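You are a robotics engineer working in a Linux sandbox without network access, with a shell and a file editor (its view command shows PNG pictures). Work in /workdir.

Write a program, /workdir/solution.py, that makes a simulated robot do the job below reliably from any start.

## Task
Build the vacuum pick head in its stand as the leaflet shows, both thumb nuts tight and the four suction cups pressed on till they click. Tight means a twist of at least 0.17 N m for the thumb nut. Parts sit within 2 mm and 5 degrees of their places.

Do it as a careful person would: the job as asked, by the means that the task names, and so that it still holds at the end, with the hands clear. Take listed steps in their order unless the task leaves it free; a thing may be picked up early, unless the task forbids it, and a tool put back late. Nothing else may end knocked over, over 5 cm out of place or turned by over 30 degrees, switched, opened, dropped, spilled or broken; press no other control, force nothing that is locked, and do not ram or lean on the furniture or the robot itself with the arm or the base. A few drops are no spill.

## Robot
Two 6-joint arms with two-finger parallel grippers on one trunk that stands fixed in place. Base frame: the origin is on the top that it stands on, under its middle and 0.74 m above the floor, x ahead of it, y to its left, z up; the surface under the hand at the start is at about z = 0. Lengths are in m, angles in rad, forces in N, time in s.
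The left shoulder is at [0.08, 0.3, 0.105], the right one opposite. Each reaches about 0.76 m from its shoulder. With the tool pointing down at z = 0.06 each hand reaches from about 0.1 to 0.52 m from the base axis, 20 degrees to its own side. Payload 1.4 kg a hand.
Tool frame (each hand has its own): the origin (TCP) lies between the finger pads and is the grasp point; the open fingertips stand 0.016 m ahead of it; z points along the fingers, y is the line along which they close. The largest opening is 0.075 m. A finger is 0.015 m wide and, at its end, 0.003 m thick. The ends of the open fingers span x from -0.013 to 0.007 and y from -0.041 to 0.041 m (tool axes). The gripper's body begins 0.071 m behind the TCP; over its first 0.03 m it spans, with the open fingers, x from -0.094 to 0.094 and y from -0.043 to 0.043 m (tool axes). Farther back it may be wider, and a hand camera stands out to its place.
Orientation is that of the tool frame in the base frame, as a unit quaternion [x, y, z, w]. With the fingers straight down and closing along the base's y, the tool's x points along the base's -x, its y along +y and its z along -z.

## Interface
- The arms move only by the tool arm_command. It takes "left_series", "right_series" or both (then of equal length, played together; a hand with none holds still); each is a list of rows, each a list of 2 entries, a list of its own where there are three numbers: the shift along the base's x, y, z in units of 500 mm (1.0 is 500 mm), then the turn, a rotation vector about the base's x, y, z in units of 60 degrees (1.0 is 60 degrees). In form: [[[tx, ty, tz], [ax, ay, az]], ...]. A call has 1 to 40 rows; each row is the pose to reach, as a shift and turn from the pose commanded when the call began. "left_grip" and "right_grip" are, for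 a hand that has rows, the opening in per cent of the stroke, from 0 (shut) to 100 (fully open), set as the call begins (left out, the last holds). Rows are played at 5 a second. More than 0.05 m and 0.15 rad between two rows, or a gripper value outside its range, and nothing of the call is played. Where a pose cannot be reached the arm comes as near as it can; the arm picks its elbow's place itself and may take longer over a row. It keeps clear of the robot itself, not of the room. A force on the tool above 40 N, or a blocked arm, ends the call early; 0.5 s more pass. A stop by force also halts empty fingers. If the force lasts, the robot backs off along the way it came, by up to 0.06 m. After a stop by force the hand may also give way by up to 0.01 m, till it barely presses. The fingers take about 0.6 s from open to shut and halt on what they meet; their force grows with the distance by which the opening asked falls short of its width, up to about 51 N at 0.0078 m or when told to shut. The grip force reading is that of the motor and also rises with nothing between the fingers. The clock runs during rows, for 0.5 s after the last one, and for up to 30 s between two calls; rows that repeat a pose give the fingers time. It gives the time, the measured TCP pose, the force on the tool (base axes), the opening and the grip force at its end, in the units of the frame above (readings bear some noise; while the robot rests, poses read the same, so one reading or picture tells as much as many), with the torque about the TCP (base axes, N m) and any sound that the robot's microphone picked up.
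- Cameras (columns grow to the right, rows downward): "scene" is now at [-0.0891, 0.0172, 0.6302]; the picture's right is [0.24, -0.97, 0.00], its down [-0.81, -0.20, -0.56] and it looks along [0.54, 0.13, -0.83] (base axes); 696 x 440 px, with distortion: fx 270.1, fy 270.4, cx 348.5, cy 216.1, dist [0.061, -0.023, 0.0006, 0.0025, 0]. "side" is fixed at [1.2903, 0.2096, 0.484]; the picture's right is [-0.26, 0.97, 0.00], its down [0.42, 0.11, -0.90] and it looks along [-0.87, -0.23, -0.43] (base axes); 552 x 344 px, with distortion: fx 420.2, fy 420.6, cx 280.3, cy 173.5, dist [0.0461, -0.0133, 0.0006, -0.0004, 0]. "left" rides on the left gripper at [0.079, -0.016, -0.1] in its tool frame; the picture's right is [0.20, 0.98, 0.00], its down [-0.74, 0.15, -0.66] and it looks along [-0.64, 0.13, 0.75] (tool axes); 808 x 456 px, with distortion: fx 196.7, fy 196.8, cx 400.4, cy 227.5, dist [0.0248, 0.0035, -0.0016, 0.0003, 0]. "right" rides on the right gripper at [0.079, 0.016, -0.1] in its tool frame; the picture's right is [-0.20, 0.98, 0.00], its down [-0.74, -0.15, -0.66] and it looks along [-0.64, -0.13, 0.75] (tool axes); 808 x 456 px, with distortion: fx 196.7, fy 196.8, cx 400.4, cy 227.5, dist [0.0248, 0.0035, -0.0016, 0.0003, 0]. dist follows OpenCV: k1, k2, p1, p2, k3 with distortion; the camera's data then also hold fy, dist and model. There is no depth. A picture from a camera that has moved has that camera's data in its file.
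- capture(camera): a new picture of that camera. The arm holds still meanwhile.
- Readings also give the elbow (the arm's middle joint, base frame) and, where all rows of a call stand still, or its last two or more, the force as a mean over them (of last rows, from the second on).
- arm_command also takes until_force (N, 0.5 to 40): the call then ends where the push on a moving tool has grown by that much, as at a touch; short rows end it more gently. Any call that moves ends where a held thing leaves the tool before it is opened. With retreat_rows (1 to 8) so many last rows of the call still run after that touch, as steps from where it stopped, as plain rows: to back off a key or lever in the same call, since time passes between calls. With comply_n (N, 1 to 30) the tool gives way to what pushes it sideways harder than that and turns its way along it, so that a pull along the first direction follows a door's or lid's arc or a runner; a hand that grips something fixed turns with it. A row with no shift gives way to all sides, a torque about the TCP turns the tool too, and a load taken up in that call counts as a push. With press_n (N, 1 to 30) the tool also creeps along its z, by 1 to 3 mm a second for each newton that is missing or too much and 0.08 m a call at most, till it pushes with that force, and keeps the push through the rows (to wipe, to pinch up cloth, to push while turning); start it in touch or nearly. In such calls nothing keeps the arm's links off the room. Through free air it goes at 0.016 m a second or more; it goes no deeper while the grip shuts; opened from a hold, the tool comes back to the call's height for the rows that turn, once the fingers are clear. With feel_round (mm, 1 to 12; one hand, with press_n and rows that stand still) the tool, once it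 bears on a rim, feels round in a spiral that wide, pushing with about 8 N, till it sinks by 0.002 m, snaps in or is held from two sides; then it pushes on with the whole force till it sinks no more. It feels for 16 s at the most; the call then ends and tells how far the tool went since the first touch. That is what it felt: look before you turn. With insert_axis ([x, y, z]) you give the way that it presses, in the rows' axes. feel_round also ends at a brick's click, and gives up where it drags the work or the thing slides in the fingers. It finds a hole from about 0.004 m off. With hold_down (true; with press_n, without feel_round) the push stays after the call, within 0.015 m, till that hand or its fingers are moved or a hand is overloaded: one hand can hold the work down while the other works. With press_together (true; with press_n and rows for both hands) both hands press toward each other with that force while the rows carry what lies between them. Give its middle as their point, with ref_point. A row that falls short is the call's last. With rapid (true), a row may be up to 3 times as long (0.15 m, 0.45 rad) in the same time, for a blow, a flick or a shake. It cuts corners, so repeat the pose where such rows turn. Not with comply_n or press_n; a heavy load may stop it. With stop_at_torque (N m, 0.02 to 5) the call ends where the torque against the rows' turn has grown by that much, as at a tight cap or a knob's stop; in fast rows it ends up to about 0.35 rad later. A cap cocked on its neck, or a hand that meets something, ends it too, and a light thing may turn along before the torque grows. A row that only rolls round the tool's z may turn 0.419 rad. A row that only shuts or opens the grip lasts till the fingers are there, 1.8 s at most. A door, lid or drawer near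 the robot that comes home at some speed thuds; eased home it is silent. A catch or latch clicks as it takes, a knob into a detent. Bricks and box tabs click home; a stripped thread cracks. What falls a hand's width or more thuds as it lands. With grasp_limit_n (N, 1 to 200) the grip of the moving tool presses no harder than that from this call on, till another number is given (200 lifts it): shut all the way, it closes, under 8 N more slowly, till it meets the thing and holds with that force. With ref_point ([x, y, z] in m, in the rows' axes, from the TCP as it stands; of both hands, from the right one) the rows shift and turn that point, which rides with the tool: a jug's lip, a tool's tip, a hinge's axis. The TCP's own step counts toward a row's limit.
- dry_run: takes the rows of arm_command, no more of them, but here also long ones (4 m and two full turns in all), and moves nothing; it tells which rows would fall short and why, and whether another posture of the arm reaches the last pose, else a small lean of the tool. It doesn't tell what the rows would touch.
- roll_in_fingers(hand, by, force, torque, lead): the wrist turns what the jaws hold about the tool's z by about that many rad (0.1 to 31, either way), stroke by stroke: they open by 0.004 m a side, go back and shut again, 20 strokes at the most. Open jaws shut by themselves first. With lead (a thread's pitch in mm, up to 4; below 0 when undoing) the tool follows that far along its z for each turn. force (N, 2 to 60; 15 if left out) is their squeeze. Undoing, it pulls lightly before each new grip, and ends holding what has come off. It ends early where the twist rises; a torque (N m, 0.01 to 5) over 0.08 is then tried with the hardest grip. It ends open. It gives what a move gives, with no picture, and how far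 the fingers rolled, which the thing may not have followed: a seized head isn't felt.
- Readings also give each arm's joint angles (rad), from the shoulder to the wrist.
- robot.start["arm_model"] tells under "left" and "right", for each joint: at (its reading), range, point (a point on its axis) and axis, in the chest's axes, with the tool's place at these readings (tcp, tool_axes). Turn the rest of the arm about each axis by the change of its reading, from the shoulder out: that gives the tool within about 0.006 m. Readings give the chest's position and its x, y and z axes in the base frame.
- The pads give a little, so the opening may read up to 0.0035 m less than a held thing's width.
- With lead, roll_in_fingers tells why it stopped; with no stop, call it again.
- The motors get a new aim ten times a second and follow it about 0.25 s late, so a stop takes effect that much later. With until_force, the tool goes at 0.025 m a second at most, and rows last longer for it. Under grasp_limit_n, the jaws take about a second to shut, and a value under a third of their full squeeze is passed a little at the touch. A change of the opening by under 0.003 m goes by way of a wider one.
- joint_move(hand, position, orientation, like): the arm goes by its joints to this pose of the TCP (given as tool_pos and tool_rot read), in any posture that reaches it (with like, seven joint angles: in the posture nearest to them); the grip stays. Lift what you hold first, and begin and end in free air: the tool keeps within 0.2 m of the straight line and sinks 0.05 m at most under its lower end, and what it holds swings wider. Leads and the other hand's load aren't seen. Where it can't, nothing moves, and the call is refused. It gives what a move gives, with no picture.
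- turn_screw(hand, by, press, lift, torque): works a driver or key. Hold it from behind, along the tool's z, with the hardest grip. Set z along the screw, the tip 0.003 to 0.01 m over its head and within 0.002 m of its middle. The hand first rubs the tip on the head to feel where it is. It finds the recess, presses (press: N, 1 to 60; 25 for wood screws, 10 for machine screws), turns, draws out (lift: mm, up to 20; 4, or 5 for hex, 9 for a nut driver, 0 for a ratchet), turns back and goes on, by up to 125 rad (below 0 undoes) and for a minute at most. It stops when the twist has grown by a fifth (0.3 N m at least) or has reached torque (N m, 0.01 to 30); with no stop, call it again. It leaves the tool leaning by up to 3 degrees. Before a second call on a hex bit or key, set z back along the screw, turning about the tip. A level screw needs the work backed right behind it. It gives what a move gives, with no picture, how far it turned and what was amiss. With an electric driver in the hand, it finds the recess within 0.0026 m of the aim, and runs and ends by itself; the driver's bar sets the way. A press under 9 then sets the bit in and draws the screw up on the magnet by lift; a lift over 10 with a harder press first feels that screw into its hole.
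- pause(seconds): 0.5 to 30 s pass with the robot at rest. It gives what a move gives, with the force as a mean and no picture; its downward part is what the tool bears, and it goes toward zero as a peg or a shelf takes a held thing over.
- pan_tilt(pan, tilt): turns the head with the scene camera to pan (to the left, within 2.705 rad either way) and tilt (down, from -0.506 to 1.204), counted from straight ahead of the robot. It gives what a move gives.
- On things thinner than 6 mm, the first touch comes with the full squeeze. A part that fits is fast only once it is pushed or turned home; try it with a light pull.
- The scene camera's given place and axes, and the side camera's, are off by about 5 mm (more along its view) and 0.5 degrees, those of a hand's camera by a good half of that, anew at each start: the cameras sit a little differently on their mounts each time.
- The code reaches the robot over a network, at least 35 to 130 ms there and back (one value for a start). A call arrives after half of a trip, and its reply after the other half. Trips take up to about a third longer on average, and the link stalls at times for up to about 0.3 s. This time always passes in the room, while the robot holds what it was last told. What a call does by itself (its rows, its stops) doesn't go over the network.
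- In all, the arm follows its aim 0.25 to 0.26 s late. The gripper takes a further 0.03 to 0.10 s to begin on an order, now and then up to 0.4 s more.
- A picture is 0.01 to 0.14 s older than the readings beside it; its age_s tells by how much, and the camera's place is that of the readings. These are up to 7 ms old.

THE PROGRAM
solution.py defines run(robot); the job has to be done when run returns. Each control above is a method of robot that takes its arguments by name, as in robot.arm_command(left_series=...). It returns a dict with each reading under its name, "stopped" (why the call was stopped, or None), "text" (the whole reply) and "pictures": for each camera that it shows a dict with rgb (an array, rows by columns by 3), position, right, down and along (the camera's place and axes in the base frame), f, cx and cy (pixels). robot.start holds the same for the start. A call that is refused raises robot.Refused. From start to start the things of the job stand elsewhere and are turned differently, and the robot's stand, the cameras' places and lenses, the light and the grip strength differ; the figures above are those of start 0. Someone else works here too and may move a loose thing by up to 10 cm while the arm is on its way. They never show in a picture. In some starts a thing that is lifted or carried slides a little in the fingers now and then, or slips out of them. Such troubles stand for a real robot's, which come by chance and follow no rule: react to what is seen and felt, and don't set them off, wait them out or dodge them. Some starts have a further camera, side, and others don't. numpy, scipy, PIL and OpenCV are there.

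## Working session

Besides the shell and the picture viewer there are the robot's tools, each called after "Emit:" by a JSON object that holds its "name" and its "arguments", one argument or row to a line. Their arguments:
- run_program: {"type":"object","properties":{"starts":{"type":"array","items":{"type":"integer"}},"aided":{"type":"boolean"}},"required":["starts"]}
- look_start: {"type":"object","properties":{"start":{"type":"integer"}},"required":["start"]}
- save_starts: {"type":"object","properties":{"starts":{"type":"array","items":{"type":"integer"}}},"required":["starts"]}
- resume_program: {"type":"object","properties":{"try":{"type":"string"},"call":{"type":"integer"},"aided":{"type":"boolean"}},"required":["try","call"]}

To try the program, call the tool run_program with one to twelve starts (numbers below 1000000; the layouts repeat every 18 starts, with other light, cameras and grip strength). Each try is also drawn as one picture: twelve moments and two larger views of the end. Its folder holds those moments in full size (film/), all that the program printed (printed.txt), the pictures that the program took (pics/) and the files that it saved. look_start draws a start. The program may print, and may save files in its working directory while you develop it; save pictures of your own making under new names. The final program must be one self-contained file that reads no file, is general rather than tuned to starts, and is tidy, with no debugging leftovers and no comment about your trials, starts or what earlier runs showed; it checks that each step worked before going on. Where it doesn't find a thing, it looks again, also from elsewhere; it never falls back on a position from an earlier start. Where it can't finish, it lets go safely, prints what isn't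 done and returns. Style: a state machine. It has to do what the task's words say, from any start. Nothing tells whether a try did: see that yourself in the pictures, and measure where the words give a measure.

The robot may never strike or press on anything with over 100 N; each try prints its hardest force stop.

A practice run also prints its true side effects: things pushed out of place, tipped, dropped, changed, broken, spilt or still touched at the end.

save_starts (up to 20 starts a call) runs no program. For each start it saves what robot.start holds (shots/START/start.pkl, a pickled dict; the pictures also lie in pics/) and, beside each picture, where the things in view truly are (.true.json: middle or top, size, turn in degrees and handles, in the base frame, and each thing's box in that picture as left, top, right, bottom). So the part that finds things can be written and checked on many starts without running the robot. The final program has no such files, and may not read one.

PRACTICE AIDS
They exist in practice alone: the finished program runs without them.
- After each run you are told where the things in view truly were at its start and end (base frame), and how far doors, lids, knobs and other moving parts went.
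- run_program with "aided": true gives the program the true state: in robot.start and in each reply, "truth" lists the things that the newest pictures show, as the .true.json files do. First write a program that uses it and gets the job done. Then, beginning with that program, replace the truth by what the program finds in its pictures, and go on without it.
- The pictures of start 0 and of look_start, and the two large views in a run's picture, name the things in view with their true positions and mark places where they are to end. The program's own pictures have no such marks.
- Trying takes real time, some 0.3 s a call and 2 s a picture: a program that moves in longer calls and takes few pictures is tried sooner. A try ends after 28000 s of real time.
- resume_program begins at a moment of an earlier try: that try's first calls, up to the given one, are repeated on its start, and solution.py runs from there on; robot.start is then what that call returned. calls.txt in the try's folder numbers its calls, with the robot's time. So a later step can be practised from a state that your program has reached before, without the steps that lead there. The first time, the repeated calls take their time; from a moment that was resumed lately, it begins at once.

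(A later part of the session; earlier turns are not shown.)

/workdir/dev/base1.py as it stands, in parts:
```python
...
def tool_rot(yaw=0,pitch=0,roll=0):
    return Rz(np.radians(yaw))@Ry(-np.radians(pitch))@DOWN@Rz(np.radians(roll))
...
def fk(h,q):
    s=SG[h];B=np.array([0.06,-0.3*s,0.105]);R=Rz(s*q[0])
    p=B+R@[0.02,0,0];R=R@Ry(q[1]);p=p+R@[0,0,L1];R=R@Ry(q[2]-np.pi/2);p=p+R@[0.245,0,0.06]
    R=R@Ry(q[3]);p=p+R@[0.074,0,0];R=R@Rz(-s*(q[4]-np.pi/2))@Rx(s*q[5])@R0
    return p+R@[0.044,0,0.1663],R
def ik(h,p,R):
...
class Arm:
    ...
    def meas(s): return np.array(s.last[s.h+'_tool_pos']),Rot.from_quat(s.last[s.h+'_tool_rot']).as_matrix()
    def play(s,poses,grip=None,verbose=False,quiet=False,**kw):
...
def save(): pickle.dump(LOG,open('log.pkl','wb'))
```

View /workdir/pics/m0.png

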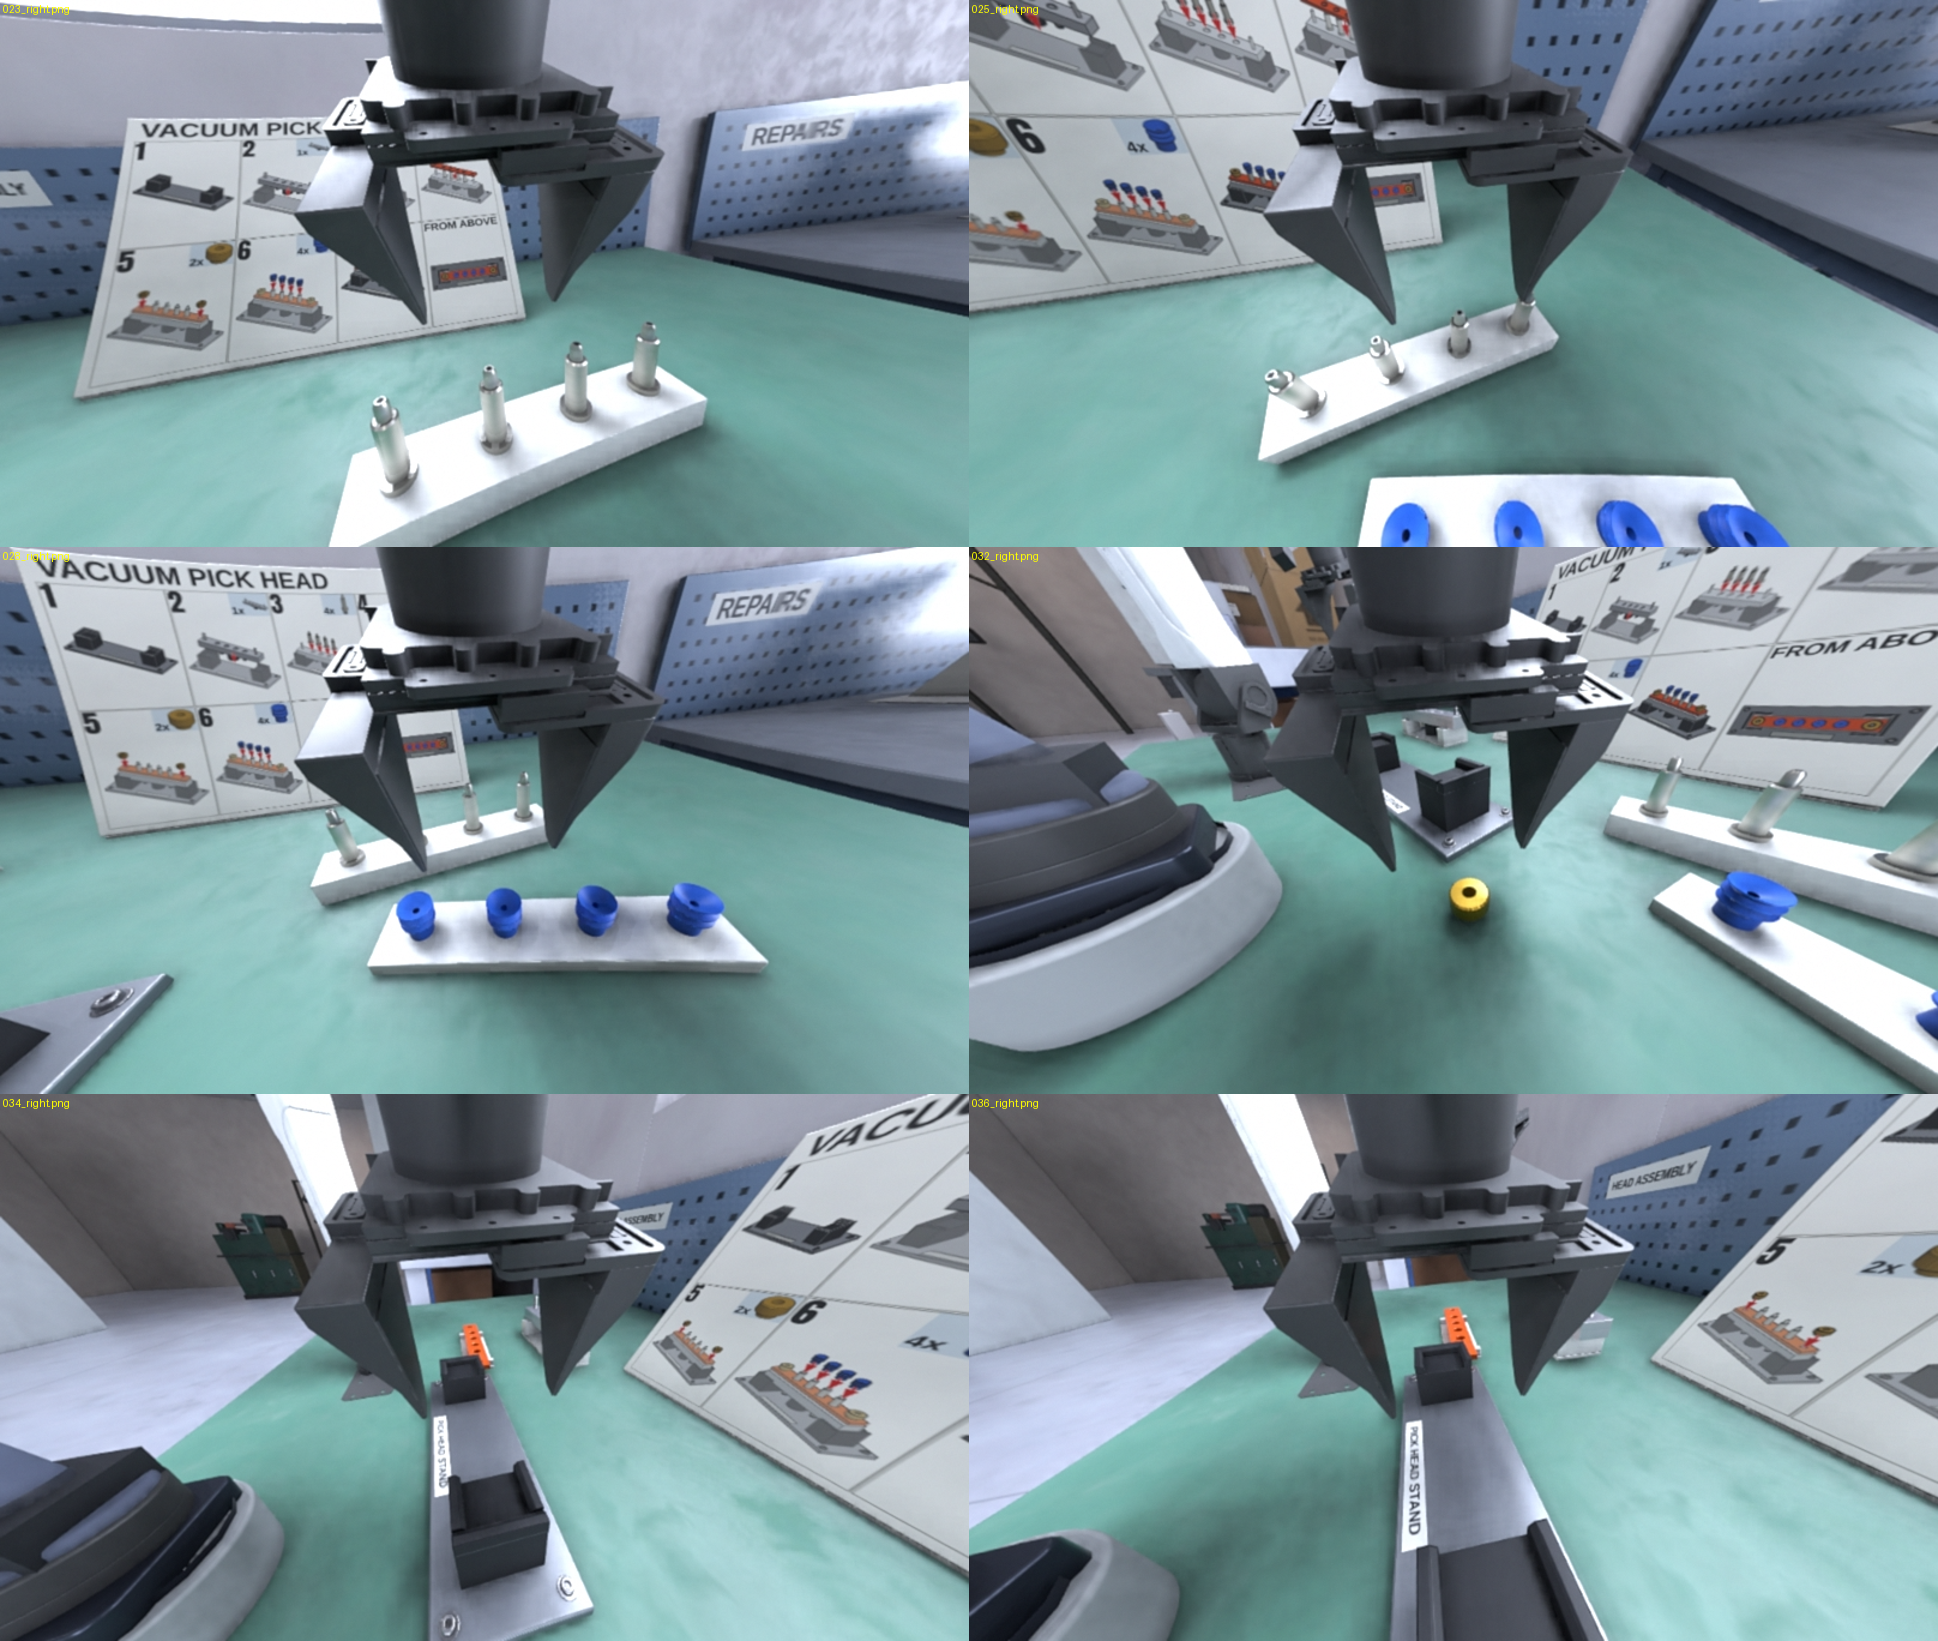

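View /workdir/pics/m1.png

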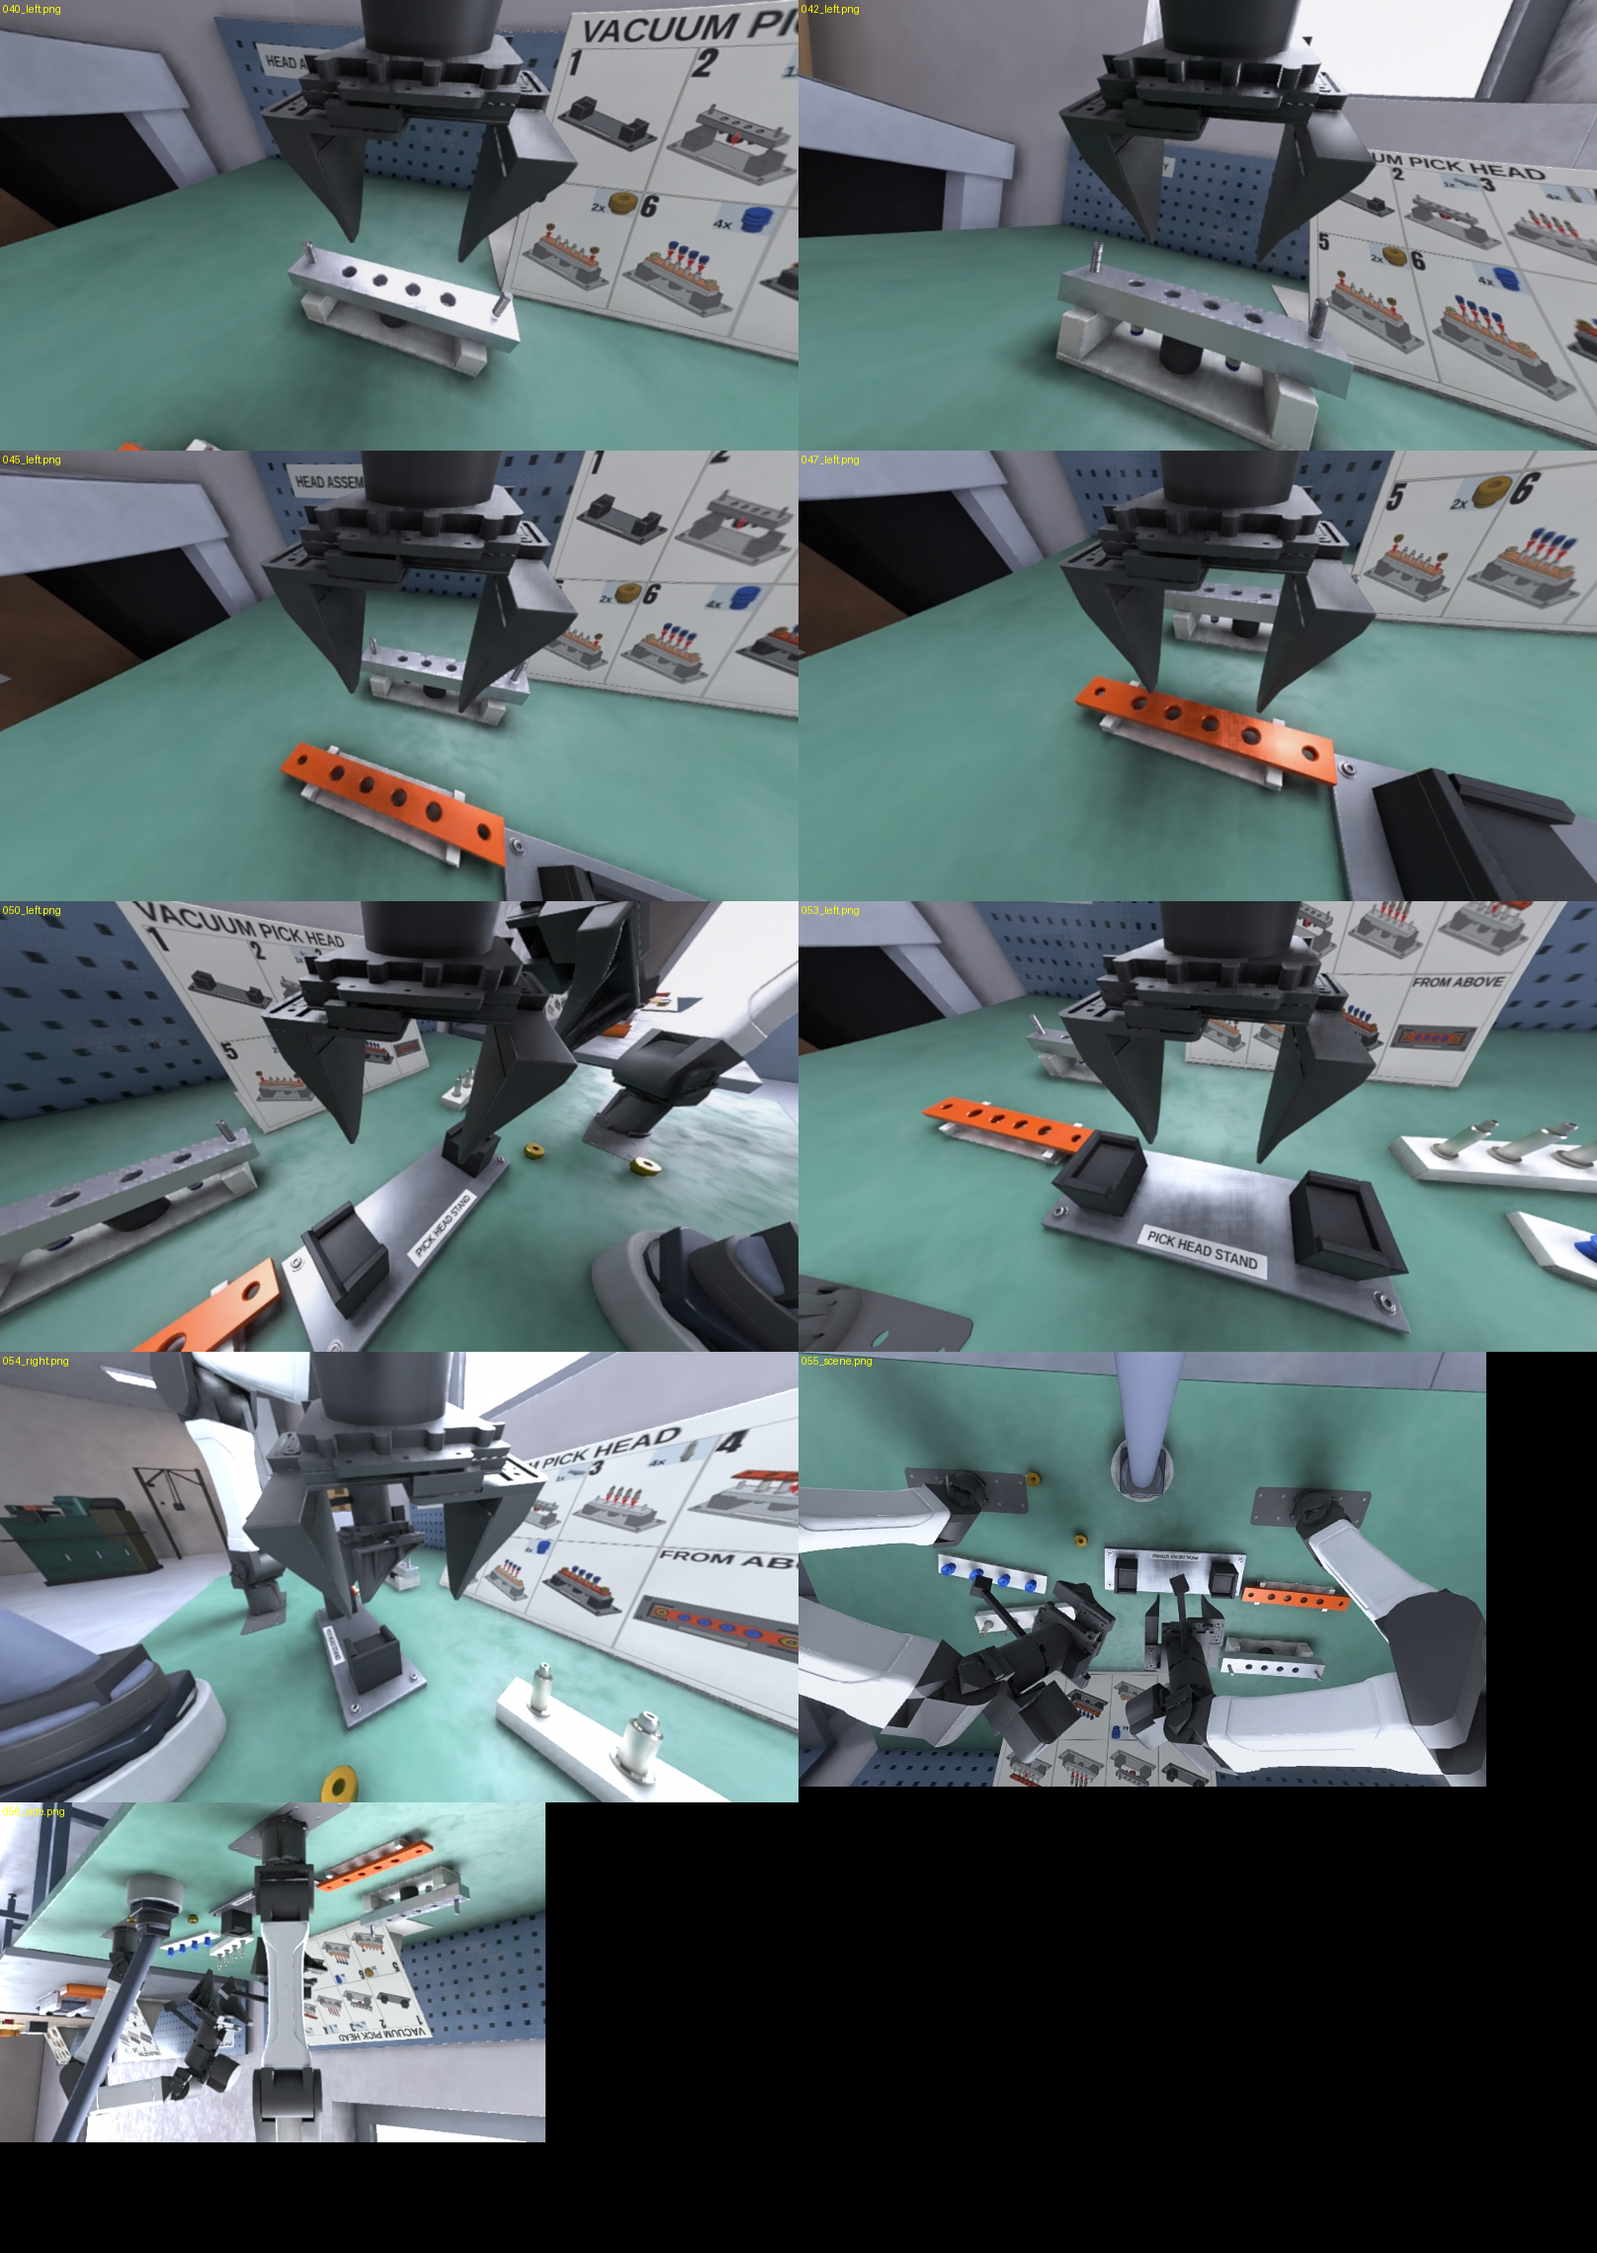

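```bash
cd /workdir && cat dev/base1.py > solution.py; cat >> solution.py <<'EOF'
def run(robot):
    a=Arm(robot,'right');b=Arm(robot,'left')
    p,R=np.array([0.3,0.12,0.12]),tool_rot(-35,15)
    r=robot.joint_move(hand='left',position=p.tolist(),orientation=Rot.from_matrix(R).as_quat().tolist())
    print(r['text'])
    b.last=r;b.cp,b.cR=p,R
    q0=ik('left',p,R);print('q0',q0,'q',b.q())
    for t in (0.5,1,3,10):
        r=robot.pause(seconds=t);b.last=r;print(t,b.q()-q0,b.meas()[0]-p,r['left_contact_force'],r['left_moment'])
    t0=time.time()
    for j in range(6):
        s=0.005 if j<3 else 0.015
        for k in [1,2,3,4,5,6,5,4,3,2,1,0,-1,-2,-3,-4,-5,-6,-5,-4,-3,-2,-1,0]:
            q=q0.copy();q[j]+=k*s
            b.play([fk('left',q)],quiet=True)
            print(j,round(k*s,3),((b.q()-q0)*1000).round(0),((b.meas()[0]-p)*1000).round(1),b.last['left_contact_force'],b.last['left_moment'],b.last['time'])
    print('real',time.time()-t0)
    save()
EOF
```

```text
(no output)
```

Emit:
{"name": "run_program", "arguments": {
  "starts": [9]
}}

```text
start 9: the program ran to its end; ended at 139 s after 149 calls; force stops 0; side effects: none; picture: runs/005_start9/film.png
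truly, at the start (base frame, m): vacuum bar middle [0.377, 0.284, 0.045], turned -91.0 degrees; keeper plate middle [0.233, 0.31, 0.018], turned -93.0 degrees; cup stem middle [0.298, -0.146, 0.036], turned -81.0 degrees; cup stem middle [0.306, -0.196, 0.036], turned -81.0 degrees; cup stem middle [0.315, -0.245, 0.036], turned -81.0 degrees; cup stem middle [0.323, -0.294, 0.036], turned -81.0 degrees; suction cup middle [0.23, -0.203, 0.021], turned -101.0 degrees; suction cup middle [0.221, -0.252, 0.021], turned -101.0 degrees; suction cup middle [0.211, -0.301, 0.021], turned -101.0 degrees; suction cup middle [0.202, -0.35, 0.021], turned -101.0 degrees; thumb nut middle [0.136, -0.106, 0.008], turned 31.0 degrees; thumb nut middle [0.03, -0.183, 0.008], turned 2.0 degrees; bar rest middle [0.377, 0.284, 0.017], turned -91.0 degrees; stem block middle [0.31, -0.22, 0.01], turned -81.0 degrees; plate rest middle [0.233, 0.31, 0.007], turned -93.0 degrees; peg board middle [0.216, -0.277, 0.008], turned -101.0 degrees
truly, at the end (base frame, m): vacuum bar middle [0.377, 0.284, 0.045], turned -91.0 degrees; keeper plate middle [0.233, 0.31, 0.018], turned -93.0 degrees; cup stem middle [0.298, -0.146, 0.036], turned -81.0 degrees; cup stem middle [0.306, -0.196, 0.036], turned -81.0 degrees; cup stem middle [0.315, -0.245, 0.036], turned -81.0 degrees; cup stem middle [0.323, -0.294, 0.036], turned -81.0 degrees; suction cup middle [0.23, -0.203, 0.021], turned -101.0 degrees; suction cup middle [0.221, -0.252, 0.021], turned -101.0 degrees; suction cup middle [0.211, -0.301, 0.021], turned -101.0 degrees; suction cup middle [0.202, -0.35, 0.021], turned -101.0 degrees; thumb nut middle [0.136, -0.106, 0.008], turned 31.0 degrees; thumb nut middle [0.03,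 -0.183, 0.008], turned 2.0 degrees; stem block middle [0.31, -0.22, 0.01], turned -81.0 degrees; peg board middle [0.216, -0.277, 0.008], turned -101.0 degrees; bar rest middle [0.377, 0.284, 0.017], turned -91.0 degrees; plate rest middle [0.233, 0.31, 0.007], turned -93.0 degrees
.  -2.  -6. -15.  -4.] [ 0.4 -3.1  2.7] [0.2, -0.1, 1.4] [-0.09, 0.02, -0.01] 118.4
5 0.015 [ -2.  -5.  -3.  -6. -12.   1.] [ 0.6 -2.8  2.7] [-0.5, 1.5, 0.0] [-0.08, 0.0, -0.07] 119.2
5 0.03 [ -2.  -5.  -2.  -6. -12.  12.] [ 0.5 -3.   2.7] [0.3, -0.1, 0.9] [-0.03, -0.01, -0.08] 120.1
5 0.045 [ -2.  -7.  -2.  -6. -12.  27.] [ 0.  -3.4  2.5] [0.3, -1.3, 1.3] [0.02, 0.01, -0.05] 120.9
5 0.06 [ -3.  -5.  -2.  -6. -12.  41.] [-0.2 -3.6  2.5] [0.3, -0.7, 1.3] [-0.04, -0.01, -0.05] 121.7
5 0.075 [ -3.  -5.  -2.  -6. -12.  59.] [-0.6 -4.2  2.5] [0.0, -0.1, 0.8] [-0.07, 0.02, -0.07] 122.6
5 0.09 [ -2.  -5.  -2.  -6. -12.  76.] [-1.4 -5.2  2.4] [-1.4, 1.0, 0.5] [-0.02, 0.03, -0.1] 123.4
5 0.075 [ 0. -5. -2. -6. -8. 78.] [-1.6 -5.5  2.4] [0.4, -0.1, 0.9] [-0.04, 0.0, -0.02] 124.2
5 0.06 [ 0. -5. -2. -6. -8. 76.] [-1.4 -5.1  2.3] [-0.1, -0.2, -0.2] [-0.11, 0.03, 0.06] 125.1
5 0.045 [ -2.  -5.  -2.  -6. -10.  59.] [-0.6 -4.3  2.3] [0.7, -0.6, 1.3] [-0.02, 0.03, 0.05] 125.9
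5 0.03 [ -2.  -5.  -2.  -6. -10.  40.] [-0.1 -3.6  2.4] [0.3, 0.0, 0.9] [-0.05, 0.05, 0.06] 126.8
5 0.015 [ -2.  -5.  -2.  -6. -10.  29.] [ 0.1 -3.2  2.4] [0.1, -0.3, 0.0] [-0.08, 0.0, 0.06] 127.6
5 0.0 [ -2.  -5.  -2.  -6. -10.  12.] [ 0.4 -2.5  2.2] [-0.6, -0.2, 0.3] [-0.09, -0.01, 0.01] 128.4
5 -0.015 [ -2.  -5.  -2.  -6. -10.  -1.] [ 0.7 -2.   2.1] [0.1, -0.9, 0.2] [-0.08, 0.01, 0.07] 129.2
5 -0.03 [ -2.  -5.  -2.  -6. -10. -18.] [ 1.2 -1.4  2.1] [-0.2, 0.2, 0.7] [-0.04, 0.02, 0.06] 130.1
5 -0.045 [ -2.  -5.  -2.  -6. -10. -34.] [ 1.6 -1.1  2.2] [0.2, -0.1, 0.7] [-0.05, 0.0, 0.06] 130.9
5 -0.06 [ -2.  -5.  -2.  -6.  -8. -44.] [ 1.9 -0.7  2.2] [0.1, 0.6, 0.4] [-0.08, 0.02, 0.06] 131.7
5 -0.075 [ -2.  -5.  -2.  -6.  -8. -60.] [ 2.3 -0.1  2.1] [-0.2, 0.3, 0.7] [-0.08, 0.0, 0.04] 132.5
5 -0.09 [ -2.  -5.  -2.  -6.  -8. -74.] [2.7 0.4 2.1] [-0.6, 0.1, 0.3] [-0.04, 0.0, 0.04] 133.4
5 -0.075 [  0.  -5.  -2.  -6.  -6. -77.] [2.7 0.4 2.1] [-1.2, 0.8, -0.2] [-0.09, -0.01, 0.01] 134.2
5 -0.06 [ -2.  -5.  -2.  -6.  -8. -74.] [2.8 0.9 2. ] [-0.6, 0.3, -0.4] [-0.03, -0.01, -0.09] 135.0
5 -0.045 [  0.  -5.  -2.  -6.  -6. -58.] [ 1.9 -0.2  2.1] [0.9, 0.2, -0.2] [-0.07, -0.02, -0.04] 136.0
5 -0.03 [  0.  -5.  -2.  -6.  -6. -42.] [ 1.6 -0.7  2. ] [-1.3, 0.5, -0.2] [-0.1, 0.0, -0.09] 136.9
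5 -0.015 [  0.  -5.  -2.  -6.  -6. -27.] [ 1.3 -1.2  2. ] [-0.1, 1.7, -0.1] [-0.04, -0.01, -0.07] 137.7
5 0.0 [  0.  -5.  -2.  -6.  -6. -11.] [ 0.9 -1.7  2. ] [-1.2, 0.8, -0.4] [-0.04, -0.03, -0.09] 138.6
real 186.78450417518616
```

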